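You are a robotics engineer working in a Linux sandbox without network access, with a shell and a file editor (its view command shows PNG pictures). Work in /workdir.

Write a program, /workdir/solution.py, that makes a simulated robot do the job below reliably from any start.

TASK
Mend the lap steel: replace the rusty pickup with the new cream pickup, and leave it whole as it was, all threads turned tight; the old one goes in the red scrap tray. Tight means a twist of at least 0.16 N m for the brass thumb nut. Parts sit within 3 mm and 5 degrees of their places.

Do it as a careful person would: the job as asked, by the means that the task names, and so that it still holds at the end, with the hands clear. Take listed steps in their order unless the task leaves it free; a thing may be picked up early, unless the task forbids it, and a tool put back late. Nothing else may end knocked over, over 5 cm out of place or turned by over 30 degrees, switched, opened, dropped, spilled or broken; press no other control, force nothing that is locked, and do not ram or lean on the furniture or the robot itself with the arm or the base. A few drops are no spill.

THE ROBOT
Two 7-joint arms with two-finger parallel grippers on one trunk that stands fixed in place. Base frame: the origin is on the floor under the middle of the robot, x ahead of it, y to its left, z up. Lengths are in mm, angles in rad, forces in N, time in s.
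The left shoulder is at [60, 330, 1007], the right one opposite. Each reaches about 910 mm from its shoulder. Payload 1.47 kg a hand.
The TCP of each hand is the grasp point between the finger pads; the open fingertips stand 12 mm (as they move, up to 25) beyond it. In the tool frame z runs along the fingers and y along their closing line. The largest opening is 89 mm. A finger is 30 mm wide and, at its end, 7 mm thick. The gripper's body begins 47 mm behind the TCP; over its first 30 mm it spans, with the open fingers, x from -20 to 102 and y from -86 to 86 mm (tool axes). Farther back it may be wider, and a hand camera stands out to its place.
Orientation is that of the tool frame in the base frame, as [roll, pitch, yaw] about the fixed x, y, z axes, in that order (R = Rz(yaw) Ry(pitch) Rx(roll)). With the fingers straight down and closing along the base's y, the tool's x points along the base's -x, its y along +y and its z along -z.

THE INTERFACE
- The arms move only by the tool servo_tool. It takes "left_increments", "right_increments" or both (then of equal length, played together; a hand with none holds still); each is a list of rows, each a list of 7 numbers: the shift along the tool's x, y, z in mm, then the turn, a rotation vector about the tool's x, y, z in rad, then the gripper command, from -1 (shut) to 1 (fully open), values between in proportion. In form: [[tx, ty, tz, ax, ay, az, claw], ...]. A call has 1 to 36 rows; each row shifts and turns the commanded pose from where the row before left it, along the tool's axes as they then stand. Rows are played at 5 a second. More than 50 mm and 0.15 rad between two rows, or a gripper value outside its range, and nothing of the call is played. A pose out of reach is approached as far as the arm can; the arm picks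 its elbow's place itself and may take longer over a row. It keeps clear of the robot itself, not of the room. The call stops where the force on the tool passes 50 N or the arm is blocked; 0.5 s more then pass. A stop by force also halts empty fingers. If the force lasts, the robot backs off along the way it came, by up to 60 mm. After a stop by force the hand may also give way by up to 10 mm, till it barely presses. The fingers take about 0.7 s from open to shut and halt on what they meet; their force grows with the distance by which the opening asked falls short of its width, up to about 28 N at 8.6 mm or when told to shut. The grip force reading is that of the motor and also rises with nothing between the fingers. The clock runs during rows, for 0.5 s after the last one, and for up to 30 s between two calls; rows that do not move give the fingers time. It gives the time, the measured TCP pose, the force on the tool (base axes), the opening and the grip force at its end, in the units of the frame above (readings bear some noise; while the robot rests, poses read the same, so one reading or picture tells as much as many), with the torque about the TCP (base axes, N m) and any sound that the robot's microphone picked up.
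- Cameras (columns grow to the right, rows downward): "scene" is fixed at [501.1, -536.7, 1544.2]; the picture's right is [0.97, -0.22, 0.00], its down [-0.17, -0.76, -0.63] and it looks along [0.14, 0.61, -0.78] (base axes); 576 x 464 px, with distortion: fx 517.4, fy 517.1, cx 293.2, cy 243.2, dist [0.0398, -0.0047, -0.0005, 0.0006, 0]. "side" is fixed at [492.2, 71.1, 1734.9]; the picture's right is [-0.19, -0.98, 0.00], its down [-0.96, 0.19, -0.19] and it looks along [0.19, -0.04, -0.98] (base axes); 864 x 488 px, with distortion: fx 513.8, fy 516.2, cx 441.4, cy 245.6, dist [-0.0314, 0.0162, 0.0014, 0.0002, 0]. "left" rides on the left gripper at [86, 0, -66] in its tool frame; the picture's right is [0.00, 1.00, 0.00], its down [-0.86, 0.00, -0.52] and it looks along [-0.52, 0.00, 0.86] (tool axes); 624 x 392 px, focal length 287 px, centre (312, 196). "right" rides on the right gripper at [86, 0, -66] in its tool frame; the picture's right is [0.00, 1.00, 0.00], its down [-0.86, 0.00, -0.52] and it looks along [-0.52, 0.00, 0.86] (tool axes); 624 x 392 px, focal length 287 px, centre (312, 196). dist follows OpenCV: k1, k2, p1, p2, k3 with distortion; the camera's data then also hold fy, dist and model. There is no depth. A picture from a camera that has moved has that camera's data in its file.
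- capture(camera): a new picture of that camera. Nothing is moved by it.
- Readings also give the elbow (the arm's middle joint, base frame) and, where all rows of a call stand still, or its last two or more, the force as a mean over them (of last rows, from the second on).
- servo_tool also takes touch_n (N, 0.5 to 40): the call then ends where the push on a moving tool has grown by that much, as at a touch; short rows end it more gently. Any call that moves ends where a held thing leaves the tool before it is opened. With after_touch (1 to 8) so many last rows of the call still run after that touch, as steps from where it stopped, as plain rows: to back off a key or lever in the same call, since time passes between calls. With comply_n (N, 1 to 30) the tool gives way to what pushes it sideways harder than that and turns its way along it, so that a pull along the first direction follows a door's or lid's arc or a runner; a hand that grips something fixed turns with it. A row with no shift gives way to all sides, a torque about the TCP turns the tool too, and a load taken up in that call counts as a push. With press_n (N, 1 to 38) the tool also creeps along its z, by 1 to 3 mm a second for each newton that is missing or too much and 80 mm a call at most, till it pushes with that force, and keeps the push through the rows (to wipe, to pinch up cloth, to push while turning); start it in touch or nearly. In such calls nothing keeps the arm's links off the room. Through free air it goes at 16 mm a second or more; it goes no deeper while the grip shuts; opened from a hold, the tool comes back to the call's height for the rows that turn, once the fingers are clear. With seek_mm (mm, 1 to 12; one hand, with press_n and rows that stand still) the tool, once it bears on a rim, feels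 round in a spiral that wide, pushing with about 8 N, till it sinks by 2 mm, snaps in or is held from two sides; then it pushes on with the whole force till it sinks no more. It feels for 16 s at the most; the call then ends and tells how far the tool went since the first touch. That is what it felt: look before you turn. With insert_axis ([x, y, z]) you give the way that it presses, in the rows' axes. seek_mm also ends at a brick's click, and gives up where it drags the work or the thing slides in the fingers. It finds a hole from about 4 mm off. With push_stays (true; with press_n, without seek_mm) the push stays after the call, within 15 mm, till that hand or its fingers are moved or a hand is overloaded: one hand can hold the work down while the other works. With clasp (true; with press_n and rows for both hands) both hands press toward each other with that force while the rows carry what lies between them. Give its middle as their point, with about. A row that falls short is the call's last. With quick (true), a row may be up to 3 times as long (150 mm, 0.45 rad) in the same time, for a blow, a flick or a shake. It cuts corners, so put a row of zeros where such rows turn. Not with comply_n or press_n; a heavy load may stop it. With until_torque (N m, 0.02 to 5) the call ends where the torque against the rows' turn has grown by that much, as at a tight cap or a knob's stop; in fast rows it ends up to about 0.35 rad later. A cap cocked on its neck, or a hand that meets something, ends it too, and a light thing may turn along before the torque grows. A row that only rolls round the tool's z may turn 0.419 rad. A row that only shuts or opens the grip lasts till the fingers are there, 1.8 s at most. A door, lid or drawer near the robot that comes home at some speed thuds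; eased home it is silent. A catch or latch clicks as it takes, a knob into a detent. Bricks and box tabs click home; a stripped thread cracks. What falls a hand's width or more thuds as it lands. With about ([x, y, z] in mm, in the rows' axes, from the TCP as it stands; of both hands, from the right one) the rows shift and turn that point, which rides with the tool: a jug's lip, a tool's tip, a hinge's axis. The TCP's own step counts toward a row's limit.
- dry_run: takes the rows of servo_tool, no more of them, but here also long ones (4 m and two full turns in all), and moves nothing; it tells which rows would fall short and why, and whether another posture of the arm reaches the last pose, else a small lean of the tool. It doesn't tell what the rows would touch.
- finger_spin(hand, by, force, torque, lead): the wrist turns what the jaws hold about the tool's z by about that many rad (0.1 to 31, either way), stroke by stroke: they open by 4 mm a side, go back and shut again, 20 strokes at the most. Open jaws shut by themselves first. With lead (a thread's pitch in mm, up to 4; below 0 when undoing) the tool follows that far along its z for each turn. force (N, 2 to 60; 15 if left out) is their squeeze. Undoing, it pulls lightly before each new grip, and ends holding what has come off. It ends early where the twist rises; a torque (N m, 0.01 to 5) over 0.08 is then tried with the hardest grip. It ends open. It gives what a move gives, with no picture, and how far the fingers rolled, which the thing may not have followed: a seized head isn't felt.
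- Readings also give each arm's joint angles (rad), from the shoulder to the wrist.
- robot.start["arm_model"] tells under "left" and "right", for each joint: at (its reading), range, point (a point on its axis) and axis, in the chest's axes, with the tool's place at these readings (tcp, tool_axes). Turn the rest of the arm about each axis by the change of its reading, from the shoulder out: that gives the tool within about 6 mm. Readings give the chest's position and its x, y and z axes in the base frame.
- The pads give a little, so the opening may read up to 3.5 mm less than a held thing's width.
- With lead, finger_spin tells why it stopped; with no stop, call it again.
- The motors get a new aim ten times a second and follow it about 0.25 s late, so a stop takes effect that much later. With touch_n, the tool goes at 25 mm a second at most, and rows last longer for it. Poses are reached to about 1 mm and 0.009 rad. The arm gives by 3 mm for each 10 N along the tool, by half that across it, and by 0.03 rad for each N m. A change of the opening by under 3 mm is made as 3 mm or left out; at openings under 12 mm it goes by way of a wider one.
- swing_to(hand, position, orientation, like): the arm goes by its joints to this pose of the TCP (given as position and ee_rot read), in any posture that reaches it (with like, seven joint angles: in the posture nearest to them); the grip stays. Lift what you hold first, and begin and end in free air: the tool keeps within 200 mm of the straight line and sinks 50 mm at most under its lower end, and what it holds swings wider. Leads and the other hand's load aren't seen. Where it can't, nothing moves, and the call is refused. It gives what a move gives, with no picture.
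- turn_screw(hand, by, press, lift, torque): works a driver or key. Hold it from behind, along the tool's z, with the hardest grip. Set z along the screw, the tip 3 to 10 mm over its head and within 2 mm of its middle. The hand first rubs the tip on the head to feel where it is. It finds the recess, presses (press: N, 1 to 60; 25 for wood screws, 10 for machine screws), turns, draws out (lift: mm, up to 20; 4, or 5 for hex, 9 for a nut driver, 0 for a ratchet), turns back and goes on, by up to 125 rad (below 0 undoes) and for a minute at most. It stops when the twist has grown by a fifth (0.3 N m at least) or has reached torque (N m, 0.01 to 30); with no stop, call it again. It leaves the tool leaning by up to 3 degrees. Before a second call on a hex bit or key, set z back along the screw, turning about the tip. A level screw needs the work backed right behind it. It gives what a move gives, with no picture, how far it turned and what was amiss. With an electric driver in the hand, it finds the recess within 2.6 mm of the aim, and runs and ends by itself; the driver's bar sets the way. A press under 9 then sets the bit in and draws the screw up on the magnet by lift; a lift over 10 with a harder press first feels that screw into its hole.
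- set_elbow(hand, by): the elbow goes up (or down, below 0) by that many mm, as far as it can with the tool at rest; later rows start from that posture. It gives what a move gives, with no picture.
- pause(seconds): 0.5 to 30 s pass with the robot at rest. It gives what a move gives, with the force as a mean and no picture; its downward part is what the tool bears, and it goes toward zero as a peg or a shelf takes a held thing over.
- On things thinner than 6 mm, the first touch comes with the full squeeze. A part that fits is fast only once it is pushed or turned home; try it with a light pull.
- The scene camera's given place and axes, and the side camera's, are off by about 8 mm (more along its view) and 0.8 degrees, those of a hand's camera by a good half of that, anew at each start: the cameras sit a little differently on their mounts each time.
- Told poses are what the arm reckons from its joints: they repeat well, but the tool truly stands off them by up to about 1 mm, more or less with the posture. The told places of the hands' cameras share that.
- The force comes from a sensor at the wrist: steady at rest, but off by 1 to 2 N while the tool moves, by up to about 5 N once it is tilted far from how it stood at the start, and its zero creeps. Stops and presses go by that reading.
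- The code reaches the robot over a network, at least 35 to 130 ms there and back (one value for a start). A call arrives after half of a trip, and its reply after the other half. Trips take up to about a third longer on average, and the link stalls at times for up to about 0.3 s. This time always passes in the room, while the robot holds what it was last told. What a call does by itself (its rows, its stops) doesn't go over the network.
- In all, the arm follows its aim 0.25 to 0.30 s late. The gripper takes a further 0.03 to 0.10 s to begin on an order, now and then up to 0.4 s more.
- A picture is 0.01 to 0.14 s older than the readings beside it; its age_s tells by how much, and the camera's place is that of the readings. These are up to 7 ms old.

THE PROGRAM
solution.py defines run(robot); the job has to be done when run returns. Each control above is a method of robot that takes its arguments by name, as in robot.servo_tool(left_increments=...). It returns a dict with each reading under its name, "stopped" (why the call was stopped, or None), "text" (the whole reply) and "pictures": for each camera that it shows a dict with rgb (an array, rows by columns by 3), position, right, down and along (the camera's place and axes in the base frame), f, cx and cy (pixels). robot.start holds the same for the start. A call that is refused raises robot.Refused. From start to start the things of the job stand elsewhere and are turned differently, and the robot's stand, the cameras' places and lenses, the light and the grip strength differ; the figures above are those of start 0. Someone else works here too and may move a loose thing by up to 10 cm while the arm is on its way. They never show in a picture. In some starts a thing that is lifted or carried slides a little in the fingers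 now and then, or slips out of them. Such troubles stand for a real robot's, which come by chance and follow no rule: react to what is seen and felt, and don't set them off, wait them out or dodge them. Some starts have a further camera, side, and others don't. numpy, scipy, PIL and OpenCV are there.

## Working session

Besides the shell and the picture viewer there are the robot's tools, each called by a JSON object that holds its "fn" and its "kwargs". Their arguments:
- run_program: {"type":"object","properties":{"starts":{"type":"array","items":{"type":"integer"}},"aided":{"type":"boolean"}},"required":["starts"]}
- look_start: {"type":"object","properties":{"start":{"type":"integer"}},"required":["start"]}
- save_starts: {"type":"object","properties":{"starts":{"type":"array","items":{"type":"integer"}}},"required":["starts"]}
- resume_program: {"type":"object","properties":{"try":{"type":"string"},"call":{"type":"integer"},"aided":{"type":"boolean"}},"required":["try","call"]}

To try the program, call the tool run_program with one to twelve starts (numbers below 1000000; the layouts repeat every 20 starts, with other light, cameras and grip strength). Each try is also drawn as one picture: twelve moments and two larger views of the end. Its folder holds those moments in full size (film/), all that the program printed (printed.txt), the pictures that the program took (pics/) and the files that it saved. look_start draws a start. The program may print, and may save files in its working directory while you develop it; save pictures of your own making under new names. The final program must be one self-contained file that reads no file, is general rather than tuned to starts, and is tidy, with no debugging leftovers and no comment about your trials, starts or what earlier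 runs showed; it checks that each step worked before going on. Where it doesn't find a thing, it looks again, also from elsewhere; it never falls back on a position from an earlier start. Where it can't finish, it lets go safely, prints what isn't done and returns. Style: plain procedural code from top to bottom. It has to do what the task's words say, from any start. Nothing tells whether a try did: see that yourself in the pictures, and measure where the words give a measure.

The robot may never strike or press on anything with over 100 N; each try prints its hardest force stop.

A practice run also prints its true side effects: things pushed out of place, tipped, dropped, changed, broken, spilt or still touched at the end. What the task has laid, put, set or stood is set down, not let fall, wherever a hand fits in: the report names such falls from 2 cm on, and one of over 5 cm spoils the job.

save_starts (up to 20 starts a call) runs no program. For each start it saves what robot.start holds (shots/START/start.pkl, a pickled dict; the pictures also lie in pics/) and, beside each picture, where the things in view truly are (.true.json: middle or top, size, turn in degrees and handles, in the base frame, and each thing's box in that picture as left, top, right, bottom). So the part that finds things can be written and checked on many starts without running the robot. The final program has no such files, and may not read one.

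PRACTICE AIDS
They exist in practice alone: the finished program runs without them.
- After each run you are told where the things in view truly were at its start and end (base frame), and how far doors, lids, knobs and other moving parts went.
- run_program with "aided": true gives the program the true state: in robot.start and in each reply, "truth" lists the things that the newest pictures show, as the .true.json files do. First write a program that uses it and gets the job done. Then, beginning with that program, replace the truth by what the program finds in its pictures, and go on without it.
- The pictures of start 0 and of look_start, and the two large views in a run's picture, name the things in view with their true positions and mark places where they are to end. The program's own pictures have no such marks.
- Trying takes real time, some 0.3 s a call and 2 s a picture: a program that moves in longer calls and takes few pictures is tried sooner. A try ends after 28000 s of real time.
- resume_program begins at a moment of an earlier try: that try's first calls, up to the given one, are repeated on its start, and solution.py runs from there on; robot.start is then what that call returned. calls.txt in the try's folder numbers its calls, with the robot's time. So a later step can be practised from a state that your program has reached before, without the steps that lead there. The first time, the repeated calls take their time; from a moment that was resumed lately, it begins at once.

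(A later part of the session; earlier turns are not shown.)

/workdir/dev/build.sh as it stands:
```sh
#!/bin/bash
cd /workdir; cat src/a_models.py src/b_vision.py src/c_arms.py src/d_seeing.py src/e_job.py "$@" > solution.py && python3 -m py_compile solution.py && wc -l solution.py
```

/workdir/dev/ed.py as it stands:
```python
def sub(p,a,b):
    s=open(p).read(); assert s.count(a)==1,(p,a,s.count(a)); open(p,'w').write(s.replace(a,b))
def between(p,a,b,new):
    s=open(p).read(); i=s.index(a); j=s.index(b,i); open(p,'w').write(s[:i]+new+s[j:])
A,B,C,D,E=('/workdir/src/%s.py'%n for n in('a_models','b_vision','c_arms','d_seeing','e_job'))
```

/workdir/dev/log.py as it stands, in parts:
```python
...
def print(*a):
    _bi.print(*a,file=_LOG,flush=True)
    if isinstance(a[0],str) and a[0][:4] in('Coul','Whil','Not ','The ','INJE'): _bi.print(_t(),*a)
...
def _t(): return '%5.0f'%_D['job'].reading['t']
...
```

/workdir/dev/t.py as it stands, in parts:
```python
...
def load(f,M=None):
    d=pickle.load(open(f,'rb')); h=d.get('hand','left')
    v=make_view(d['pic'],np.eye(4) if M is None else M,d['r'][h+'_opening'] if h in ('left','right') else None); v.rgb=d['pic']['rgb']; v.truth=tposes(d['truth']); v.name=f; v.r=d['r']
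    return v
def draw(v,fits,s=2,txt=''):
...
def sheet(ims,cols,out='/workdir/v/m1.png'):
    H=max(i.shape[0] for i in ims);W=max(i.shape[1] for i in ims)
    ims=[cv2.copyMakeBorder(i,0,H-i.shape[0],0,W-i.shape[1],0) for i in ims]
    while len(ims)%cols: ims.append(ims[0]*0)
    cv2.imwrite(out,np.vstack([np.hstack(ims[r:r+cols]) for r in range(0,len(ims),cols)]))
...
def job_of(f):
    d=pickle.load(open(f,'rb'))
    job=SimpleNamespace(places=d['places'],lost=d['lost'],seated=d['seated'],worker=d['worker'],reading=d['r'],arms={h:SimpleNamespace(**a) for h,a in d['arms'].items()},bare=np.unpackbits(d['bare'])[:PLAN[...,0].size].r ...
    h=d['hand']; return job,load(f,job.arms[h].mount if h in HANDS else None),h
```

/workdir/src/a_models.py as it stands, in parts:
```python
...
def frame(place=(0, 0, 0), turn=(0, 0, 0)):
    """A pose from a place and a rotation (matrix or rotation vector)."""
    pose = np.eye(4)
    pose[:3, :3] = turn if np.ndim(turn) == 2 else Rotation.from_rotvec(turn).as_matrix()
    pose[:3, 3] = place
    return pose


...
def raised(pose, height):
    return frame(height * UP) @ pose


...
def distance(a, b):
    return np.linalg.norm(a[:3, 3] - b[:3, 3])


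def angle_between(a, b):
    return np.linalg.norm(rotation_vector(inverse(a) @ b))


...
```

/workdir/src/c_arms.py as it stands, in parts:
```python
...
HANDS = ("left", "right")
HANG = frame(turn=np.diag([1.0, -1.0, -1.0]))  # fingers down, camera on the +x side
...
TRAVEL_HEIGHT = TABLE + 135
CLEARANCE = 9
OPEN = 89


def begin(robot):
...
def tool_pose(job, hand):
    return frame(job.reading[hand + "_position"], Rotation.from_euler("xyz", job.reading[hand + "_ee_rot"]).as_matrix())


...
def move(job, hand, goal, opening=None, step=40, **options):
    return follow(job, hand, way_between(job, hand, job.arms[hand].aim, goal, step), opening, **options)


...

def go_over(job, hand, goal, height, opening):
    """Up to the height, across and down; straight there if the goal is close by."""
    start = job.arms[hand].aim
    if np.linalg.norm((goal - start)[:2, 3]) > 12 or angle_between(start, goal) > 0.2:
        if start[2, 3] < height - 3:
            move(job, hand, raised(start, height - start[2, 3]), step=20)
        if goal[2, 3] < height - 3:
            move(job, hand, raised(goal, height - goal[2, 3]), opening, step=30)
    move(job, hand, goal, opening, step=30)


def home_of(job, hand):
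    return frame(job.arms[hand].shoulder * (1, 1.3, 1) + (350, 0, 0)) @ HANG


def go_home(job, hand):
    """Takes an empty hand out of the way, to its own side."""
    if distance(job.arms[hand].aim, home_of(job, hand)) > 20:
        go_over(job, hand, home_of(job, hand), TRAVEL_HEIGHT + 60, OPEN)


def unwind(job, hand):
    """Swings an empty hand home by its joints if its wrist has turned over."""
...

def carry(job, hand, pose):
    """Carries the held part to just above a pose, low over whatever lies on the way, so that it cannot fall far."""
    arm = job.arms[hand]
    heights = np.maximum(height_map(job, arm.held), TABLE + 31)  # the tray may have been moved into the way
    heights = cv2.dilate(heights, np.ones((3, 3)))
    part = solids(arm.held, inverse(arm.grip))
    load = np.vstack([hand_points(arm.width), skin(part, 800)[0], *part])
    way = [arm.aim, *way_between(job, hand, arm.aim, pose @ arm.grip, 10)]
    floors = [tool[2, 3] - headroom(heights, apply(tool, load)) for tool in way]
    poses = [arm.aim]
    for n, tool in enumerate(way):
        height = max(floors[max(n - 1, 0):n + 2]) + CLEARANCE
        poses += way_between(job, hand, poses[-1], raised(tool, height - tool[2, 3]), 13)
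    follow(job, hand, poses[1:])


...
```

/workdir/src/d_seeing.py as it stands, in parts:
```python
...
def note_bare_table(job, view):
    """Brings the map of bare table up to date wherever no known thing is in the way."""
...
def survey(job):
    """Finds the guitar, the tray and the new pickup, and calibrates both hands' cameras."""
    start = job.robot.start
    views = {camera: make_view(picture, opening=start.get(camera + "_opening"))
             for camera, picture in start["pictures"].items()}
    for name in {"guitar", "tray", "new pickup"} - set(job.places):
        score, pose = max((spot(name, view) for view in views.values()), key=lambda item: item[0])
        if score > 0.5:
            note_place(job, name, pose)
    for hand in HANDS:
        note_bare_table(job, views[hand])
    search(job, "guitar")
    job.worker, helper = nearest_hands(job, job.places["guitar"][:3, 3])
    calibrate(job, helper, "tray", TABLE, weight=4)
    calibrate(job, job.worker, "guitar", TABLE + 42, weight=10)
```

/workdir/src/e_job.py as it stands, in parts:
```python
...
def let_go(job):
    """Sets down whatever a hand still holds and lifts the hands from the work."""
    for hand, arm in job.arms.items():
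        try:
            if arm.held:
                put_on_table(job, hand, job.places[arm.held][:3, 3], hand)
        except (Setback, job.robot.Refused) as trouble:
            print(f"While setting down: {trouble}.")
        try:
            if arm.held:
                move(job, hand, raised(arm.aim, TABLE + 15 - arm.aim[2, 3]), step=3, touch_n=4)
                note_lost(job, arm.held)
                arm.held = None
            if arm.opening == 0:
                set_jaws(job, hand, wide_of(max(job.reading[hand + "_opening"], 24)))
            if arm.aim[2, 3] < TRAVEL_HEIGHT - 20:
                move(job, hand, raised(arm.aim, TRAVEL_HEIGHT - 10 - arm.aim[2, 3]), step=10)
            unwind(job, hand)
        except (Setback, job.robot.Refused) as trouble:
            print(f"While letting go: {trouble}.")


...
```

```bash
cd /workdir && python3 - <<'E'
import pickle,numpy as np,glob
np.set_printoptions(precision=2,suppress=True,linewidth=220)
for run in sorted(glob.glob('runs/02[12]_start*')):
    J={'left':[],'right':[]}
    fs=sorted(glob.glob(run+'/p*.pkl'))
    for f in fs:
        r=pickle.load(open(f,'rb'))['r']
        for h in J: J[h].append(r[h+'_joint angles'])
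    print(run,len(fs),*[(h,np.abs(np.array(J[h]))[:,[0,2,4]].max(0),np.array(J[h][-1])) for h in J])
for n in (1,2,3,4,5,6,36,37,38,39,40):
    d=pickle.load(open('runs/022_start16/p%03d.pkl'%n,'rb')); r=d['r']
    print(n,d['by'],round(r['t']),*[(np.array(r[h+'_position']),np.array(r[h+'_joint angles'])) for h in('left','right')])
E
```

```text
runs/021_start1 39 ('left', array([0.64, 0.59, 0.5 ]), array([ 0.3 ,  0.84,  0.07,  1.03, -0.05,  1.22,  0.02])) ('right', array([1.15, 0.97, 0.63]), array([ 0.38, -0.46, -0.55,  2.3 , -0.25,  1.25, -0.04]))
runs/021_start10 37 ('left', array([0.66, 0.67, 0.52]), array([ 0.17,  0.81,  0.04,  1.06, -0.03,  1.27,  0.01])) ('right', array([0.65, 0.46, 0.2 ]), array([-0.33, -0.38,  0.04,  2.3 ,  0.01,  1.22, -0.29]))
runs/021_start11 37 ('left', array([0.64, 0.61, 0.49]), array([ 0.3 ,  0.83,  0.06,  1.04, -0.05,  1.21,  0.02])) ('right', array([1.12, 0.99, 0.63]), array([ 0.41, -0.47, -0.58,  2.29, -0.26,  1.26, -0.04]))
runs/021_start13 47 ('left', array([0.61, 0.59, 0.94]), array([ 0.04,  0.75,  0.  ,  1.17,  0.  ,  1.22, -0.01])) ('right', array([0.61, 0.54, 0.23]), array([ 0.34, -0.45, -0.53,  2.3 , -0.23,  1.25, -0.06]))
runs/021_start3 36 ('left', array([0.71, 0.66, 0.51]), array([ 0.17,  0.8 ,  0.04,  1.09, -0.03,  1.25,  0.01])) ('right', array([0.76, 0.58, 0.26]), array([-0.19, -0.39, -0.07,  2.31, -0.03,  1.22, -0.25]))
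runs/021_start5 34 ('left', array([0.73, 0.69, 0.55]), array([ 0.1 ,  0.77,  0.03,  1.13, -0.02,  1.24,  0.  ])) ('right', array([0.52, 0.51, 0.22]), array([ 0.31, -0.44, -0.5 ,  2.29, -0.22,  1.25, -0.08]))
runs/021_start8 37 ('left', array([0.6 , 0.68, 0.54]), array([ 0.24,  0.87,  0.06,  0.97, -0.04,  1.31,  0.01])) ('right', array([2.4 , 2.32, 0.9 ]), array([-2.39,  0.62,  2.31,  2.28, -0.46,  1.33,  0.14]))
runs/021_start9 36 ('left', array([0.66, 0.61, 0.48]), array([ 0.18,  0.81,  0.03,  1.07, -0.02,  1.26,  0.01])) ('right', array([0.87, 0.69, 0.34]), array([-0.05, -0.39, -0.19,  2.31, -0.08,  1.22, -0.2 ]))
runs/022_start12 37 ('left', array([0.56, 0.6 , 0.45]), array([ 0.17,  0.8 ,  0.04,  1.09, -0.03,  1.25,  0.02])) ('right', array([1.04, 0.94, 0.6 ]), array([ 0.46, -0.48, -0.62,  2.29, -0.28,  1.26, -0.02]))
runs/022_start14 52 ('left', array([1.1 , 0.68, 0.58]), array([ 0.11,  0.76,  0.02,  1.16, -0.01,  1.23,  0.01])) ('right', array([0.85, 0.8 , 0.43]), array([ 0.7 , -0.58, -0.79,  2.29, -0.42,  1.31,  0.11]))
runs/022_start15 47 ('left', array([0.57, 0.7 , 0.56]), array([ 0.17,  0.8 ,  0.04,  1.09, -0.04,  1.25,  0.02])) ('right', array([0.85, 0.62, 0.29]), array([-0.16, -0.38, -0.1 ,  2.3 , -0.04,  1.23, -0.24]))
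runs/022_start16 71 ('left', array([3.05, 2.3 , 1.7 ]), array([ 2.85, -1.46, -1.59,  1.24, -1.19,  1.73,  1.1 ])) ('right', array([3.05, 2.67, 0.99]), array([ 0.94, -0.76, -0.93,  2.27, -0.59,  1.42,  0.27]))
runs/022_start17 42 ('left', array([0.54, 0.61, 0.47]), array([ 0.1 ,  0.77,  0.03,  1.14, -0.02,  1.24,  0.01])) ('right', array([0.52, 0.49, 0.22]), array([ 0.3 , -0.44, -0.49,  2.3 , -0.21,  1.25, -0.08]))
runs/022_start2 53 ('left', array([0.64, 0.59, 0.46]), array([ 0.17,  0.81,  0.04,  1.07, -0.02,  1.26,  0.01])) ('right', array([0.7 , 0.55, 0.24]), array([-0.23, -0.37, -0.04,  2.29, -0.02,  1.23, -0.27]))
runs/022_start4 63 ('left', array([0.87, 0.82, 0.89]), array([ 0.04,  0.75,  0.  ,  1.18,  0.  ,  1.22, -0.  ])) ('right', array([0.6 , 0.53, 0.23]), array([ 0.34, -0.45, -0.52,  2.3 , -0.23,  1.25, -0.07]))
runs/022_start7 44 ('left', array([0.72, 0.6 , 0.45]), array([ 0.18,  0.81,  0.03,  1.06, -0.02,  1.27,  0.01])) ('right', array([0.71, 0.4 , 0.23]), array([-0.45, -0.38,  0.15,  2.3 ,  0.06,  1.23, -0.33]))
1 look_at 31 (array([ 409.2,  429.4, 1008.1]), array([-0.09, -0.39, -0.16,  2.3 , -0.07,  1.23, -0.22])) (array([ 546.9, -214.4, 1043.8]), array([ 0.83, -0.28, -0.56,  2.23, -0.24,  0.72,  0.18]))
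2 look_at 36 (array([ 409.2,  429.3, 1008.2]), array([-0.09, -0.39, -0.16,  2.3 , -0.07,  1.23, -0.22])) (array([ 602.1, -194.5,  844.7]), array([ 0.71,  0.49, -0.53,  1.83,  0.3 ,  0.9 , -1.55]))
3 look_at 41 (array([ 409.1,  429.4, 1008.2]), array([-0.09, -0.39, -0.16,  2.3 , -0.07,  1.23, -0.22])) (array([ 567.2, -201.3,  862.4]), array([ 1.04,  0.21, -0.77,  2.31,  0.38,  0.35, -0.28]))
4 look_at 46 (array([ 409.1,  429.4, 1008.2]), array([-0.09, -0.39, -0.16,  2.3 , -0.07,  1.23, -0.22])) (array([ 599.5, -189.5,  844.4]), array([ 1.03,  0.64, -0.92,  1.81,  0.6 ,  1.  ,  0.96]))
5 look_at 54 (array([ 684.7,  209.8, 1087.2]), array([ 0.13,  0.2 ,  0.07,  1.62, -0.02,  0.87,  0.01])) (array([ 409.6, -429. , 1007.5]), array([ 0.96, -0.77, -0.94,  2.26, -0.6 ,  1.44,  0.28]))
6 look_at 58 (array([734.6, 195. , 889. ]), array([ 0.26,  0.9 , -0.12,  0.94,  0.09,  1.31,  1.31])) (array([ 409.7, -429.1, 1007.4]), array([ 0.96, -0.77, -0.94,  2.26, -0.6 ,  1.43,  0.28]))
36 release 506 (array([586.5, -62.3, 815.6]), array([ 1.15,  1.42, -0.58,  0.61, -0.48,  1.63,  2.  ])) (array([ 410.6, -429.7, 1006. ]), array([ 2.31,  0.43, -2.67,  2.3 ,  0.21,  1.24, -0.47]))
37 approach 518 (array([ 409.2,  428.4, 1007.3]), array([ 1.02, -0.84, -0.96,  2.25, -0.66,  1.48,  0.33])) (array([623.6,  -1.8, 818. ]), array([ 3.05, -1.07, -2.11,  1.3 , -0.91,  1.25, -0.06]))
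38 put_into 530 (array([ 409.2,  428.4, 1007.3]), array([ 1.02, -0.84, -0.96,  2.25, -0.66,  1.48,  0.33])) (array([ 595. , -200.6,  816.9]), array([ 2.4 , -0.94, -1.92,  1.82, -0.99,  1.15, -0.74]))
39 release 539 (array([ 409. ,  428.2, 1007.2]), array([ 1.02, -0.84, -0.96,  2.25, -0.66,  1.48,  0.33])) (array([ 594.7, -202. ,  822.8]), array([ 2.39, -0.94, -1.9 ,  1.83, -0.98,  1.15, -0.73]))
40 approach 548 (array([562.7, 146.3, 817. ]), array([ 2.67, -0.64, -2.21,  1.92, -0.64,  0.92,  1.29])) (array([ 409.7, -428.9, 1006.6]), array([ 0.95, -0.77, -0.94,  2.27, -0.6 ,  1.42,  0.28]))
```

```bash
cd /workdir && python3 - <<'E'
import sys; sys.path.insert(0,'dev')
from ed import *
between(C,'def home_of(','def carry(','''def is_wound_up(job, hand):
    """Whether the shoulder or the wrist has turned over, so that a joint may soon be at its stop."""
    return np.abs(job.reading[hand + "_joint angles"])[[0, 2, 4]].max() > 1.7


def go_home(job, hand):
    """Takes an empty hand out of the way, to its own side; going by the joints unwinds the arm."""
    arm = job.arms[hand]
    home = frame(arm.shoulder * (1, 1.55, 1) + (500, 0, 0)) @ HANG
    if distance(arm.aim, home) < 20 and not is_wound_up(job, hand):
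        return
    with suppress(Setback):
        move(job, hand, raised(arm.aim, max(0, TRAVEL_HEIGHT + 60 - arm.aim[2, 3])), step=20)
    with suppress(job.robot.Refused):
        job.reading = job.robot.swing_to(hand=hand, position=home[:3, 3].tolist(), orientation=[np.pi, 0, 0],
                                         like=EASY_POSTURE)
        arm.aim = tool_pose(job, hand)
    move(job, hand, home, OPEN)


def travel(job, hand, goal, opening=OPEN):
    """Takes an empty hand to a pose, over all that is on the table."""
    go_home(job, HANDS[hand == "left"])
    if is_wound_up(job, hand):
        go_home(job, hand)
    go_over(job, hand, goal, opening)


''')
between(C,'def go_over(','def is_wound_up(','''def go_over(job, hand, goal, opening):
    """Up, across and down; straight there if the goal is close by."""
    start = job.arms[hand].aim
    if np.linalg.norm((goal - start)[:2, 3]) > 12 or angle_between(start, goal) > 0.2:
        if start[2, 3] < TRAVEL_HEIGHT - 3:
            move(job, hand, raised(start, TRAVEL_HEIGHT - start[2, 3]), step=20)
        if goal[2, 3] < TRAVEL_HEIGHT - 3:
            move(job, hand, raised(goal, TRAVEL_HEIGHT - goal[2, 3]), opening, step=30)
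    move(job, hand, goal, opening, step=30)


''')
sub(C,'OPEN = 89\n','OPEN = 89\nEASY_POSTURE = [0, 0.3, 0, 1.8, 0, 1.1, 0]  # elbow up and forward, no joint near its stop\n')
sub(D,'''        note_bare_table(job, views[hand])
''','''        note_bare_table(job, views[hand])
        go_home(job, hand)
''')
sub(E,'''            if arm.aim[2, 3] < TRAVEL_HEIGHT - 20:
                move(job, hand, raised(arm.aim, TRAVEL_HEIGHT - 10 - arm.aim[2, 3]), step=10)
            unwind(job, hand)
''','''            go_home(job, hand)
''')
sub(E,'and lifts the hands from the work.','and takes the hands from the work.')
s=open('dev/log.py').read()
s=s.replace("TRIES=3",'''_gh=go_home
def go_home(job,hand):
    t=job.reading['t']; j0=job.reading[hand+'_joint angles']; p0=job.reading[hand+'_position']; _gh(job,hand)
    if job.reading['t']>t: print(_t(),'HOME',hand,'%.1fs'%(job.reading['t']-t),p0,j0,'->',job.reading[hand+'_joint angles'])
TRIES=3''')
open('dev/log.py','w').write(s)
E
dev/build.sh dev/log.py dev/inject.py
```

```text
1508 solution.py
```

{"fn": "run_program", "kwargs": {"starts": [16,19,28,50,53,41], "aided": true}}

```text
start 16: the program ran to its end; ended at 620 s after 244 calls; force stops 0; side effects: none; picture: runs/023_start16/film.png
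truly, at the start (base frame, mm): new cream pickup middle [566.0, 144.0, 751.0], turned 122.0 degrees; chrome hand rest middle [735.0, 200.0, 794.0], turned -90.0 degrees; brass thumb nut middle [671.0, 200.0, 803.0], turned -90.0 degrees; rusty pickup middle [735.0, 200.0, 783.0], turned -90.0 degrees; scrap top [595.0, -200.0, 744.0], turned -90.0 degrees; red scrap tray middle [595.0, -200.0, 755.0], turned -90.0 degrees; lap steel guitar middle [735.0, -82.0, 768.0], turned -90.0 degrees
truly, at the end (base frame, mm): new cream pickup middle [735.0, 201.0, 783.0], turned 90.0 degrees; chrome hand rest middle [736.0, 200.0, 794.0], turned -90.0 degrees; brass thumb nut middle [635.0, 233.0, 759.0], turned 11.0 degrees; rusty pickup middle [595.0, -199.0, 755.0], turned 0.0 degrees; scrap top [595.0, -200.0, 744.0], turned -90.0 degrees; red scrap tray middle [595.0, -200.0, 755.0], turned -90.0 degrees
  263 INJECT nut [634.1 232.2 786.9  -0.    0.2  91.8]
  265 Could not yet take the nut off: the nut slipped from the fingers.
  433 Could not yet screw the nut tight: the nut is not where it was.
  462 Could not yet screw the nut tight: the nut is not where it was.
  492 Could not yet screw the nut tight: the nut is not where it was.
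  521 Could not yet screw the nut tight: the nut is not where it was.
  552 Could not yet screw the nut tight: the nut is not where it was.
  582 Could not yet screw the nut tight: the nut is not where it was.
  614 Could not yet screw the nut tight: the nut is not where it was.
  620 Not done: screw the nut tight.

start 19: the program ran to its end; ended at 658 s after 194 calls; force stops 0; side effects: none; picture: runs/023_start19/film.png
truly, at the start (base frame, mm): new cream pickup middle [612.0, 109.0, 751.0], turned 177.0 degrees; chrome hand rest middle [735.0, 200.0, 794.0], turned -90.0 degrees; brass thumb nut middle [671.0, 200.0, 803.0], turned -90.0 degrees; rusty pickup middle [735.0, 200.0, 783.0], turned -90.0 degrees; scrap top [595.0, -200.0, 744.0], turned -90.0 degrees; red scrap tray middle [595.0, -200.0, 755.0], turned -90.0 degrees
truly, at the end (base frame, mm): new cream pickup middle [735.0, 201.0, 783.0], turned -90.0 degrees; chrome hand rest middle [735.0, 201.0, 794.0], turned -90.0 degrees; brass thumb nut middle [671.0, 201.0, 803.0], turned -119.0 degrees; rusty pickup middle [596.0, -202.0, 755.0], turned 0.0 degrees; scrap top [595.0, -200.0, 744.0], turned -90.0 degrees; red scrap tray middle [595.0, -200.0, 755.0], turned -90.0 degrees
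  304 INJECT old pickup [734.1 200.8 790.2   0.    0.2  -0.3]
  306 Could not yet put the old pickup in the tray: the old pickup slipped from the fingers.
  345 INJECT old pickup [571.1 172.1 780.4  -0.2  -0.2 -11.4]
  347 Could not yet put the old pickup in the tray: the old pickup slipped from the fingers.
  652 The lap steel is mended.

start 28: the program ran to its end; ended at 546 s after 168 calls; force stops 0; side effects: none; picture: runs/023_start28/film.png
truly, at the start (base frame, mm): new cream pickup middle [585.0, 116.0, 751.0], turned -42.0 degrees; chrome hand rest middle [735.0, 150.0, 794.0], turned -90.0 degrees; brass thumb nut middle [671.0, 150.0, 803.0], turned -90.0 degrees; rusty pickup middle [735.0, 150.0, 783.0], turned -90.0 degrees; scrap top [595.0, -250.0, 744.0], turned -90.0 degrees; red scrap tray middle [595.0, -250.0, 755.0], turned -90.0 degrees
truly, at the end (base frame, mm): new cream pickup middle [585.0, 116.0, 751.0], turned -42.0 degrees; chrome hand rest middle [737.0, 67.0, 794.0], turned -90.0 degrees; brass thumb nut middle [579.0, 224.0, 759.0], turned 114.0 degrees; rusty pickup middle [736.0, 151.0, 788.0], turned -90.0 degrees; scrap top [595.0, -250.0, 744.0], turned -90.0 degrees; red scrap tray middle [595.0, -250.0, 755.0], turned -90.0 degrees
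  330 INJECT old pickup [735.5 142.  791.4  -0.1  -0.1  -0.4]
  331 Could not yet put the old pickup in the tray: the old pickup slipped from the fingers.
  389 Could not yet put the old pickup in the tray: the old pickup is not where it was.
  420 Could not yet put the old pickup in the tray: the old pickup is not where it was.
  451 Could not yet put the old pickup in the tray: the old pickup is not where it was.
  481 Could not yet put the old pickup in the tray: the old pickup is not where it was.
  511 Could not yet put the old pickup in the tray: the old pickup is not where it was.
  540 Could not yet put the old pickup in the tray: the old pickup is not where it was.
  546 Not done: put the old pickup in the tray; fit the new pickup; put the hand rest back; screw the nut tight.

start 50: the program ran to its end; ended at 694 s after 208 calls; force stops 0; side effects: none; picture: runs/023_start50/film.png
truly, at the start (base frame, mm): new cream pickup middle [554.0, 128.0, 751.0], turned -34.0 degrees; chrome hand rest middle [735.0, 200.0, 794.0], turned -90.0 degrees; brass thumb nut middle [671.0, 200.0, 803.0], turned -90.0 degrees; rusty pickup middle [735.0, 200.0, 783.0], turned -90.0 degrees; scrap top [595.0, -200.0, 744.0], turned -90.0 degrees; red scrap tray middle [595.0, -200.0, 755.0], turned -90.0 degrees; lap steel guitar middle [735.0, -82.0, 768.0], turned -90.0 degrees
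truly, at the end (base frame, mm): new cream pickup middle [734.0, 199.0, 783.0], turned -90.0 degrees; chrome hand rest middle [734.0, 199.0, 794.0], turned -90.0 degrees; brass thumb nut middle [670.0, 199.0, 803.0], turned 64.0 degrees; rusty pickup middle [595.0, -200.0, 755.0], turned -1.0 degrees; scrap top [595.0, -200.0, 744.0], turned -90.0 degrees; red scrap tray middle [595.0, -200.0, 755.0], turned -90.0 degrees
  355 INJECT old pickup [602.3 -12.1 778.7   0.4  -0.3   1. ]
  356 Could not yet put the old pickup in the tray: the old pickup slipped from the fingers.
  425 INJECT new pickup [604.7 171.2 780.5  -0.1   0.   -0.3]
  426 Could not yet fit the new pickup: the new pickup slipped from the fingers.
  690 The lap steel is mended.

start 53: the program ran to its end; ended at 623 s after 174 calls; force stops 0; side effects: none; picture: runs/023_start53/film.png
truly, at the start (base frame, mm): new cream pickup middle [564.0, 176.0, 751.0], turned -26.0 degrees; chrome hand rest middle [735.0, 300.0, 794.0], turned -90.0 degrees; brass thumb nut middle [671.0, 300.0, 803.0], turned -90.0 degrees; rusty pickup middle [735.0, 300.0, 783.0], turned -90.0 degrees; scrap top [595.0, -100.0, 744.0], turned -90.0 degrees; red scrap tray middle [595.0, -100.0, 755.0], turned -90.0 degrees; lap steel guitar middle [735.0, 18.0, 768.0], turned -90.0 degrees
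truly, at the end (base frame, mm): new cream pickup middle [735.0, 300.0, 783.0], turned -90.0 degrees; chrome hand rest middle [736.0, 300.0, 794.0], turned -90.0 degrees; brass thumb nut middle [671.0, 300.0, 803.0], turned -115.0 degrees; scrap top [595.0, -100.0, 744.0], turned -90.0 degrees
  360 INJECT new pickup [735.1 271.4 791.6   0.1  -0.2  -0.1]
  361 Could not yet fit the new pickup: the new pickup slipped from the fingers.
  619 The lap steel is mended.

start 41: the program ran to its end; ended at 974 s after 343 calls; force stops 0; side effects: none; picture: runs/023_start41/film.png
truly, at the start (base frame, mm): new cream pickup middle [569.0, -168.0, 751.0], turned -10.0 degrees; chrome hand rest middle [735.0, 100.0, 794.0], turned -90.0 degrees; brass thumb nut middle [671.0, 100.0, 803.0], turned -90.0 degrees; rusty pickup middle [735.0, 100.0, 783.0], turned -90.0 degrees; scrap top [595.0, -300.0, 744.0], turned -90.0 degrees; red scrap tray middle [595.0, -300.0, 755.0], turned -90.0 degrees; lap steel guitar middle [735.0, -182.0, 768.0], turned -90.0 degrees
truly, at the end (base frame, mm): new cream pickup middle [736.0, 99.0, 783.0], turned -90.0 degrees; chrome hand rest middle [735.0, 100.0, 794.0], turned -90.0 degrees; brass thumb nut middle [671.0, 100.0, 803.0], turned -123.0 degrees; rusty pickup middle [595.0, -300.0, 755.0], turned 0.0 degrees; scrap top [595.0, -300.0, 744.0], turned -90.0 degrees; red scrap tray middle [595.0, -300.0, 755.0], turned -90.0 degrees
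  309 Could not yet put the old pickup in the tray: the old pickup slipped from the fingers.
  429 Could not yet fit the new pickup: the new pickup slipped from the fingers.
  477 INJECT new pickup [591.  -41.2 780.7  -0.    1.6 -49.2]
  478 Could not yet fit the new pickup: the new pickup slipped from the fingers.
  513 Could not yet fit the new pickup: the new pickup is not where it was.
  551 Could not yet fit the new pickup: the new pickup is not where it was.
  633 Could not yet fit the new pickup: the new pickup slipped from the fingers.
  700 INJECT hand rest [736.3  72.6 799.9  -0.1  -0.1  -0.4]
  702 Could not yet put the hand rest back: the hand rest slipped from the fingers.
  970 The lap steel is mended.
```

```bash
cd /workdir && grep -n -A60 'STEP screw the nut' runs/023_start16/log.txt | cut -c1-200 | head -75; grep HOME runs/023_start16/log.txt | head -8
```

```text
150:  428 STEP screw the nut tight
151-  428 SQUARE left nut None
152-  428 SQUARE right nut None
153-  428 ANYGRIP nut [635.1 233.7 739.9   0.1  -0.2  79.2] left [ 630.1  233.6  786.2 -179.8    0.     0.5] 24 0.6s
154-  433 LOOK 31 left approach
155-       NO  nut [634.9 233.3 740.    0.1  -0.2  79.2] moved 0.4 sup 0.47 merit -4 marks -1.00 col -1.00 | true [635.0, 233.0, 740.0] 11.0 0
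156-       NO  nut [635.  233.3 740.1  -0.    0.   -1.3] moved 9.3 sup 0.47 merit -4 marks -1.00 col -1.00 | true [635.0, 233.0, 740.0] 11.0 0
157-Could not yet screw the nut tight: the nut is not where it was.
158-  438 HOME left 5.0s [629.8, 232.9, 825.8] [0.024, 0.529, 0.171, 1.749, -0.122, 0.88, 0.258] -> [-0.349, 0.185, 0.003, 1.7, 0.0, 1.255, -0.34]
159-  442 LOOK 32 left look_at
160-  446 LOOK 33 left look_at
161-  450 LOOK 34 left look_at
162-  450 HUNT nut 3 0 [ 634.8  233.8  740.     0.     0.  -124.3]
163-  450 HUNT nut 3 1.47 [ 634.5  212.7  749.3   84.2    0.  -177.6]
164-  450 HUNT nut 3 -1.47 [641.4 254.8 749.3 -84.2   0.  161.6]
165-  450 HUNT nut 3 3.141592653589793 [ 631.7  235.7  777.1  180.     0.  -152.7]
166-  450 HUNT nut 3 None [633.6 232.9 739.8  -2.   -0.8 -89.1] [ 637.1  235.1  787.  -177.5   -8.4  171.3]
167-       fit nut [ 634.6  233.9  739.8   -0.4    0.1 -125.1] moved 0.3 sup 0.83 merit 95 marks -1.00 col 0.82 | true [635.0, 233.0, 740.0] 11.0 0
168-       NO  nut [ 640.4  218.2  748.3   84.3   -0.  -170.9] moved 8.1 sup 0.19 merit -120 marks -1.00 col -1.00 | true [635.0, 233.0, 740.0] 11.0 0
169-       NO  nut [640.4 251.7 751.  -84.2  -0.  171.8] moved 3.7 sup 0.18 merit -126 marks -1.00 col -1.00 | true [635.0, 233.0, 740.0] 11.0 0
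170-       NO  nut [ 633.4  234.1  781.   180.    -0.2 -153.4] moved 4.6 sup 0.37 merit -40 marks -1.00 col -1.00 | true [635.0, 233.0, 740.0] 11.0 0
171-       fit nut [634.3 234.  739.9  -0.9   0.5 -91. ] moved 1.3 sup 0.87 merit 109 marks -1.00 col 0.83 | true [635.0, 233.0, 740.0] 11.0 0
172-       NO  nut [ 637.4  235.6  784.6 -175.3   -7.6  170.9] moved 2.5 sup 0.47 merit -9 marks -1.00 col -1.00 | true [635.0, 233.0, 740.0] 11.0 0
173-       NO  nut [669.2 193.2 780.5   1.2   8.7   0.2] moved 8.8 sup 0.20 merit -130 marks -1.00 col -1.00 | true [635.0, 233.0, 740.0] 11.0 0
174-       NO  nut [646.2 239.1 755.3  90.5  -0.9 -94.3] moved 9.0 sup 0.25 merit -101 marks -1.00 col -1.00 | true [635.0, 233.0, 740.0] 11.0 0
175-       NO  nut [634.4 235.  782.9 177.9  -1.7 -89.8] moved 6.3 sup 0.38 merit -37 marks -1.00 col -1.00 | true [635.0, 233.0, 740.0] 11.0 0
176-       NO  nut [610.3 240.  754.8 -95.9  -0.7 -85.9] moved 9.8 sup 0.25 merit -101 marks -1.00 col -1.00 | true [635.0, 233.0, 740.0] 11.0 0
177-       fit nut [634.4 234.  739.8   0.8  -0.4  77.8] moved 0.7 sup 0.86 merit 104 marks -1.00 col 0.82 | true [635.0, 233.0, 740.0] 11.0 0
178-  450 PINNED nut (array([634.6, 233.8, 758.4]), np.float64(1.0)) ([635.0, 233.0, 759.0], 0)
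179-  450 SQUARE left nut None
180-  450 SQUARE right nut None
181-  450 ANYGRIP nut [634.3 234.  739.9  -0.9   0.5 -91. ] left [ 629.8  233.7  786.1 -179.5   -0.    -1. ] 24 0.6s
182-  462 LOOK 35 left approach
183-       NO  nut [634.7 233.8 740.   -0.9   0.5 -91.1] moved 0.4 sup 0.54 merit 5 marks -1.00 col -1.00 | true [635.0, 233.0, 740.0] 11.0 0
184-       NO  nut [634.5 233.6 739.4  -0.    0.    0.5] moved 8.5 sup 0.50 merit 0 marks -1.00 col -1.00 | true [635.0, 233.0, 740.0] 11.0 0
185-Could not yet screw the nut tight: the nut is not where it was.
186-  468 HOME left 5.0s [630.0, 233.1, 826.5] [0.045, 0.525, 0.145, 1.751, -0.101, 0.874, 0.218] -> [-0.321, 0.185, -0.026, 1.696, 0.002, 1.26, -0.347]
187-  471 LOOK 36 left look_at
188-  476 LOOK 37 left look_at
189-  480 LOOK 38 left look_at
190-  480 HUNT nut 3 0 [ 634.9  233.6  740.     0.     0.  -136.8]
191-  480 HUNT nut 3 1.47 [ 634.2  212.6  749.3   84.2    0.  -178.5]
192-  480 HUNT nut 3 -1.47 [641.7 254.2 749.3 -84.2   0.  159.8]
193-  480 HUNT nut 3 3.141592653589793 [ 632.1  235.4  777.1 -180.     0.  -153.4]
194-  480 HUNT nut 3 None [633.4 232.3 738.9  -0.3   3.9  45.3] [636.9 235.  787.7 179.6  -6.8 176.1]
195-       fit nut [ 634.7  233.9  740.2   -0.5   -0.3 -138.8] moved 0.4 sup 0.84 merit 101 marks -1.00 col 0.83 | true [635.0, 233.0, 740.0] 11.0 0
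196-       NO  nut [ 637.5  216.   751.    84.3   -0.  -174.2] moved 5.1 sup 0.24 merit -101 marks -1.00 col -1.00 | true [635.0, 233.0, 740.0] 11.0 0
197-       NO  nut [643.6 250.7 749.7 -84.2  -0.  168.8] moved 4.0 sup 0.19 merit -123 marks -1.00 col -1.00 | true [635.0, 233.0, 740.0] 11.0 0
198-       NO  nut [ 633.4  234.1  780.9  180.    -0.1 -154.1] moved 4.3 sup 0.38 merit -38 marks -1.00 col -1.00 | true [635.0, 233.0, 740.0] 11.0 0
199-       fit nut [634.4 233.8 740.3   1.    0.7  44.1] moved 2.3 sup 0.87 merit 109 marks -1.00 col 0.83 | true [635.0, 233.0, 740.0] 11.0 0
200-       NO  nut [637.5 233.7 782.  179.9  -9.1 176.2] moved 5.9 sup 0.44 merit -19 marks -1.00 col -1.00 | true [635.0, 233.0, 740.0] 11.0 0
201-       NO  nut [669.5 193.2 780.9   1.3   8.7   0.6] moved 8.6 sup 0.21 merit -127 marks -1.00 col -1.00 | true [635.0, 233.0, 740.0] 11.0 0
202-       NO  nut [624.5 246.3 757.2  95.7   3.   59.2] moved 3.5 sup 0.18 merit -131 marks -1.00 col -1.00 | true [635.0, 233.0, 740.0] 11.0 0
203-       NO  nut [634.1 234.8 782.4 179.6   1.8  45.7] moved 6.5 sup 0.35 merit -45 marks -1.00 col -1.00 | true [635.0, 233.0, 740.0] 11.0 0
204-       NO  nut [655.7 221.3 757.3 -95.6   4.8  39.6] moved 8.4 sup 0.19 merit -125 marks -1.00 col -1.00 | true [635.0, 233.0, 740.0] 11.0 0
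205-       fit nut [634.4 233.9 740.3  -1.2   0.2 -93. ] moved 0.2 sup 0.86 merit 103 marks -1.00 col 0.82 | true [635.0, 233.0, 740.0] 11.0 0
206-  480 PINNED nut (array([634.9, 233.8, 758.8]), np.float64(1.0)) ([635.0, 233.0, 759.0], 0)
207-  480 SQUARE left nut None
208-  480 SQUARE right nut None
209-  480 ANYGRIP nut [ 634.7  233.9  740.2   -0.5   -0.3 -138.8] left [ 630.   234.   786.5 -179.8    0.    -3.8] 24 0.7s
210-  492 LOOK 39 left approach
   25 HOME left 25.0s [413.4, 208.6, 1047.1] [0.661, -0.375, -0.276, 2.168, -0.103, 1.337, -2.716] -> [-0.319, 0.187, -0.031, 1.698, 0.003, 1.258, -0.354]
   30 HOME right 4.9s [438.7, -148.1, 1051.0] [1.452, -0.332, -0.864, 2.005, -0.257, 1.363, -2.47] -> [-0.325, 0.183, -0.026, 1.698, 0.005, 1.258, -0.353]
   53 HOME right 5.6s [600.2, -189.1, 845.1] [0.279, 0.428, -0.026, 1.84, 0.01, 0.873, 1.346] -> [-0.286, 0.188, -0.07, 1.696, 0.014, 1.255, -0.361]
  271 HOME left 6.2s [627.3, 237.2, 829.5] [0.37, 0.518, -0.239, 1.763, 0.155, 0.881, 1.457] -> [-0.302, 0.187, -0.049, 1.698, 0.012, 1.258, -0.353]
  344 HOME left 6.1s [596.1, 63.3, 815.5] [0.314, 0.602, 0.176, 1.665, -0.129, 0.88, 0.08] -> [-0.312, 0.183, -0.042, 1.7, 0.005, 1.257, -0.347]
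  378 HOME right 5.3s [594.4, -201.7, 819.4] [-0.265, 0.51, 0.553, 1.892, -0.344, 0.827, -1.11] -> [-0.349, 0.19, 0.0, 1.689, 0.0, 1.265, -0.349]
  438 HOME left 5.0s [629.8, 232.9, 825.8] [0.024, 0.529, 0.171, 1.749, -0.122, 0.88, 0.258] -> [-0.349, 0.185, 0.003, 1.7, 0.0, 1.255, -0.34]
  468 HOME left 5.0s [630.0, 233.1, 826.5] [0.045, 0.525, 0.145, 1.751, -0.101, 0.874, 0.218] -> [-0.321, 0.185, -0.026, 1.696, 0.002, 1.26, -0.347]
```

```bash
cd /workdir && grep -A85 'INJECT' runs/023_start28/log.txt | cut -c1-200 | head -100
```

```text
INJECT old pickup [735.5 142.  791.4  -0.1  -0.1  -0.4]
Could not yet put the old pickup in the tray: the old pickup slipped from the fingers.
  338 HOME left 7.0s [735.3, 123.9, 827.7] [0.274, 1.042, 0.047, 0.855, -0.044, 1.241, 0.305] -> [-0.276, 0.185, -0.082, 1.7, 0.016, 1.255, -0.361]
  342 LOOK 20 left look_at
  345 LOOK 21 left look_at
  348 LOOK 22 left look_at
  348 HUNT old pickup 3 0 [729.4 156.3 782.2   0.    0.  158.5] [715.5 157.  782.2   0.    0.   -2. ]
  348 HUNT old pickup 3 1.5707963267948966 [707.7 172.1 794.4  90.    0.    2.3] [718.  148.1 794.4  90.    0.  173.3]
  348 HUNT old pickup 3 -1.5707963267948966 [742.4 160.1 794.4 -90.   -0.  151.7] [730.1 145.3 794.4 -90.    0.  -15.6]
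  348 HUNT old pickup 3 3.141592653589793 [725.4 158.7 804.9 180.    0.  158.5] [733.7 151.3 804.9 180.    0.  149.3]
  348 HUNT old pickup 3 None [734.2 145.  803.6  46.    9.4 163.4] [733.4 144.4 808.2  58.8   7.5 150.2]
       NO  old pickup [735.4 151.7 779.6   0.2   0.  175.7] moved 7.9 sup 0.30 merit -156 marks 0.17 col -1.00 | true [736.0, 151.0, 771.0] -90.0 47
       NO  old pickup [715.6 152.7 779.1   0.2  -0.1  -1.3] moved 5.3 sup 0.24 merit -198 marks 0.15 col -1.00 | true [736.0, 151.0, 771.0] -90.0 47
       NO  old pickup [710.3 163.1 790.3  90.    0.1  -8.6] moved 10.3 sup 0.21 merit -170 marks 0.11 col -1.00 | true [736.0, 151.0, 771.0] -90.0 47
       NO  old pickup [718.8 137.6 796.6  90.1  -0.  179. ] moved 10.7 sup 0.31 merit -98 marks -1.00 col -1.00 | true [736.0, 151.0, 771.0] -90.0 47
       NO  old pickup [738.1 160.7 790.4 -90.1   0.  174.4] moved 5.8 sup 0.33 merit -98 marks 0.16 col -1.00 | true [736.0, 151.0, 771.0] -90.0 47
       NO  old pickup [735.9 139.5 790.4 -90.1  -0.1  -4.9] moved 9.1 sup 0.36 merit -71 marks -1.00 col -1.00 | true [736.0, 151.0, 771.0] -90.0 47
       NO  old pickup [726.5 152.4 801.4 179.9   0.  178.5] moved 7.2 sup 0.35 merit -77 marks -1.00 col -1.00 | true [736.0, 151.0, 771.0] -90.0 47
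       NO  old pickup [736.9 150.7 801.9 180.    0.1 169.6] moved 4.3 sup 0.35 merit -78 marks -1.00 col -1.00 | true [736.0, 151.0, 771.0] -90.0 47
       NO  old pickup [736.9 143.1 790.9  52.2   8.3 173.4] moved 13.2 sup 0.30 merit -139 marks 0.33 col -1.00 | true [736.0, 151.0, 771.0] -90.0 47
       NO  old pickup [732.4 148.8 805.7  63.3  -6.2 162.7] moved 5.2 sup 0.20 merit -196 marks 0.35 col -1.00 | true [736.0, 151.0, 771.0] -90.0 47
       NO  old pickup [715.8 162.  785.7  60.3  -9.5  -6. ] moved 8.1 sup 0.20 merit -195 marks 0.04 col -1.00 | true [736.0, 151.0, 771.0] -90.0 47
       NO  old pickup [ 733.4  143.5  800.9 -144.5  -13.5   -7.7] moved 12.4 sup 0.46 merit -23 marks -1.00 col -1.00 | true [736.0, 151.0, 771.0] -90.0 47
       NO  old pickup [732.7 150.5 799.7  45.  -26.9 166.2] moved 7.1 sup 0.23 merit -192 marks 0.20 col -1.00 | true [736.0, 151.0, 771.0] -90.0 47
       NO  old pickup [736.8 147.  775.1 -11.8   0.3  -0.6] moved 5.5 sup 0.47 merit -26 marks 0.13 col -1.00 | true [736.0, 151.0, 771.0] -90.0 47
       NO  old pickup [732.6 153.6 822.8 133.2  12.6 169.2] moved 8.3 sup 0.25 merit -144 marks -1.00 col -1.00 | true [736.0, 151.0, 771.0] -90.0 47
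       NO  old pickup [ 738.7  166.4  819.8 -136.    -0.7  162.8] moved 5.5 sup 0.19 merit -177 marks -1.00 col -1.00 | true [736.0, 151.0, 771.0] -90.0 47
       NO  old pickup [738.1 164.2 797.9 -42.5   7.7 174.8] moved 6.6 sup 0.23 merit -220 marks 0.20 col -1.00 | true [736.0, 151.0, 771.0] -90.0 47
       NO  old pickup [736.2 118.4 773.4 -17.5  -0.3  -0.9] moved 10.4 sup 0.22 merit -216 marks 0.04 col -1.00 | true [736.0, 151.0, 771.0] -90.0 47
  348 PINNED old pickup False ([736.0, 151.0, 788.0], 47)
  359 LOOK 23 left look_at
  359 HUNT old pickup 1 None [ 672.4  176.   752.4   76.4    5.8 -100.4] [ 675.   175.   760.4   80.9    7.5 -102.2]
  365 LOOK 24 left look_at
  370 LOOK 25 left look_at
  374 LOOK 26 left look_at
  374 HUNT old pickup 3 0
  374 HUNT old pickup 3 1.5707963267948966
  374 HUNT old pickup 3 -1.5707963267948966
  374 HUNT old pickup 3 3.141592653589793 [732.9 156.4 804.9 180.    0.  157.9] [731.4 162.3 804.9 180.    0.  177. ]
  374 HUNT old pickup 3 None [737.9 153.8 793.6 179.1  -5.1 178.6] [ 708.7  148.9  775.5 -115.8   86.   -59.4]
       NO  old pickup [734.5 151.  801.  179.9   0.1 176.3] moved 6.9 sup 0.34 merit -109 marks -1.00 col -1.00 | true [736.0, 151.0, 771.0] -90.0 47
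       NO  old pickup [ 734.   150.7  802.  -179.6    0.3  179.1] moved 12.2 sup 0.47 merit -23 marks -1.00 col -1.00 | true [736.0, 151.0, 771.0] -90.0 47
       fit old pickup [736.1 148.9 795.4 166.8  -1.7 179.5] moved 5.5 sup 0.63 merit 86 marks -1.00 col 0.98 | true [736.0, 151.0, 771.0] -90.0 47
       NO  old pickup [711.2 153.2 772.6 -49.   79.9   7.5] moved 5.7 sup 0.23 merit -140 marks 0.21 col -1.00 | true [736.0, 151.0, 771.0] -90.0 47
       NO  old pickup [ 718.2  166.3  770.   174.8  -72.4 -107.1] moved 3.3 sup 0.26 merit -108 marks -1.00 col -1.00 | true [736.0, 151.0, 771.0] -90.0 47
       NO  old pickup [ 703.   162.3  775.7  -34.3  -77.4 -158.6] moved 4.0 sup 0.18 merit -145 marks -1.00 col -1.00 | true [736.0, 151.0, 771.0] -90.0 47
       NO  old pickup [ 718.6  168.7  763.3 -141.3  -68.2 -133.5] moved 2.3 sup 0.36 merit -60 marks -1.00 col -1.00 | true [736.0, 151.0, 771.0] -90.0 47
       NO  old pickup [735.3 154.  769.5   9.7  -0.3  -0.9] moved 3.6 sup 0.36 merit -133 marks 0.03 col -1.00 | true [736.0, 151.0, 771.0] -90.0 47
       NO  old pickup [735.1 160.9 787.8 -92.7  -4.4 179. ] moved 7.2 sup 0.44 merit -38 marks -1.00 col -1.00 | true [736.0, 151.0, 771.0] -90.0 47
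       NO  old pickup [735.2 153.3 769.1  -6.6   0.3 179.1] moved 2.2 sup 0.36 merit -135 marks 0.03 col -1.00 | true [736.0, 151.0, 771.0] -90.0 47
       NO  old pickup [735.4 141.7 785.6 102.3  -1.6 177.6] moved 3.8 sup 0.43 merit -44 marks -1.00 col -1.00 | true [736.0, 151.0, 771.0] -90.0 47
       NO  old pickup [735.9 124.8 781.3  14.5  -0.6  -0.8] moved 1.5 sup 0.26 merit -224 marks 0.00 col -1.00 | true [736.0, 151.0, 771.0] -90.0 47
  374 PINNED old pickup (array([735.8, 151.5, 784.3]), np.float64(167.0)) ([736.0, 151.0, 788.0], 47)
  374 SQUARE right old pickup None
  374 SQUARE left old pickup None
  374 ANYGRIP old pickup [736.1 148.9 795.4 166.8  -1.7 179.5] left [ 736.5  154.7  806.3 -178.3    8.6   89.8] 72 0.2s
  389 LOOK 27 left approach
       NO  old pickup [735.4 146.1 795.6 166.8  -1.7 178.4] moved 3.0 sup 0.43 merit -15 marks -1.00 col -1.00 | true [736.0, 151.0, 771.0] -90.0 47
       NO  old pickup [ 782.8 -117.7  744.2    0.     0.    87.3] moved 19.2 sup 0.32 merit -17 marks 0.46 col -1.00 | true [736.0, 151.0, 771.0] -90.0 47
Could not yet put the old pickup in the tray: the old pickup is not where it was.
  396 HOME left 6.7s [738.6, 160.1, 847.7] [0.199, 0.991, -0.005, 0.892, 0.166, 1.265, 1.71] -> [-0.379, 0.19, 0.038, 1.691, -0.014, 1.264, -0.34]
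  400 LOOK 28 left look_at
  403 LOOK 29 left look_at
  406 LOOK 30 left look_at
  406 HUNT old pickup 3 0 [738.5 155.5 782.2   0.    0.  166.5]
  406 HUNT old pickup 3 1.5707963267948966 [723.3 176.4 794.4  90.    0.    5.5] [723.9 167.7 794.4  90.    0.   24.8]
  406 HUNT old pickup 3 -1.5707963267948966 [739.5 169.7 794.4 -90.    0.  170.2] [738.1 145.9 794.4 -90.    0.  -10.8]
  406 HUNT old pickup 3 3.141592653589793 [742.1 156.  804.9 180.    0.  160.2]
  406 HUNT old pickup 3 None [733.5 143.5 802.5  82.6   2.8 179.9] [736.7 146.2 792.5  80.3  24.7 171.3]
       NO  old pickup [736.2 152.4 779.1   0.1   0.1 179.3] moved 4.9 sup 0.31 merit -159 marks 0.20 col -1.00 | true [736.0, 151.0, 771.0] -90.0 47
       NO  old pickup [715.2 188.  792.9  90.    0.1   7. ] moved 14.3 sup 0.18 merit -203 marks 0.11 col -1.00 | true [736.0, 151.0, 771.0] -90.0 47
       NO  old pickup [726.8 171.6 793.9  89.9   0.1  39.4] moved 4.9 sup 0.17 merit -182 marks -1.00 col -1.00 | true [736.0, 151.0, 771.0] -90.0 47
       NO  old pickup [737.5 163.4 788.4 -90.   -0.2 174.4] moved 9.0 sup 0.36 merit -90 marks 0.08 col -1.00 | true [736.0, 151.0, 771.0] -90.0 47
       NO  old pickup [735.7 140.3 787.9 -89.9  -0.   -3.2] moved 8.9 sup 0.36 merit -90 marks 0.03 col -1.00 | true [736.0, 151.0, 771.0] -90.0 47
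       NO  old pickup [ 736.4  152.6  799.9 -179.8    0.   176.1] moved 8.3 sup 0.39 merit -62 marks -1.00 col -1.00 | true [736.0, 151.0, 771.0] -90.0 47
       NO  old pickup [737.1 138.8 793.   90.2   5.2 180. ] moved 11.2 sup 0.41 merit -60 marks 0.47 col -1.00 | true [736.0, 151.0, 771.0] -90.0 47
       NO  old pickup [736.9 142.  785.9  71.9  24.2 179.4] moved 7.9 sup 0.41 merit -54 marks 0.17 col -1.00 | true [736.0, 151.0, 771.0] -90.0 47
       NO  old pickup [742.6 155.9 777.2  14.7 -31.2  -4.3] moved 7.1 sup 0.28 merit -166 marks 0.06 col -1.00 | true [736.0, 151.0, 771.0] -90.0 47
       NO  old pickup [ 736.4  154.4  794.3 -175.6   -0.5  170.5] moved 8.4 sup 0.37 merit -71 marks -1.00 col -1.00 | true [736.0, 151.0, 771.0] -90.0 47
       NO  old pickup [727.1 142.3 790.5  97.9   0.8 179. ] moved 8.2 sup 0.42 merit -42 marks -1.00 col -1.00 | true [736.0, 151.0, 771.0] -90.0 47
       NO  old pickup [736.5 153.5 773.3   7.   -0.6  -0.7] moved 2.8 sup 0.39 merit -91 marks 0.05 col -1.00 | true [736.0, 151.0, 771.0] -90.0 47
       NO  old pickup [735.9 151.1 802.  175.5   0.2 179.5] moved 13.7 sup 0.46 merit -23 marks -1.00 col -1.00 | true [736.0, 151.0, 771.0] -90.0 47
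       NO  old pickup [736.4 161.9 790.8 -98.3  -0.2 179.7] moved 15.5 sup 0.51 merit 6 marks -1.00 col -1.00 | true [736.0, 151.0, 771.0] -90.0 47
       NO  old pickup [ 736.6  154.4  781.7  -10.2    2.3 -179.8] moved 11.5 sup 0.32 merit -148 marks 0.14 col -1.00 | true [736.0, 151.0, 771.0] -90.0 47
       fit old pickup [736.2 149.5 796.  163.5   0.  179.6] moved 11.0 sup 0.67 merit 96 marks -1.00 col 0.99 | true [736.0, 151.0, 771.0] -90.0 47
  406 PINNED old pickup (array([736.2, 152.8, 785.1]), np.float64(163.0)) ([736.0, 151.0, 788.0], 47)
```

```bash
cd /workdir && cat > /tmp/a.py <<'E'
exec(open('dev/t.py').read())
ims=[]
for f in ['runs/023_start16/p031.pkl','runs/023_start28/p020.pkl','runs/023_start28/p021.pkl','runs/023_start28/p022.pkl','runs/023_start28/p025.pkl','runs/023_start28/p027.pkl']:
    job,v,h=job_of(f)
    fits=[('nut',SimpleNamespace(pose=job.places['nut']))] if '16/' in f else []
    im=draw(v,fits,2)
    ims.append(im[150:700,300:950])
sheet(ims,3)
E
python3 /tmp/a.py
```

```text
(no output)
```

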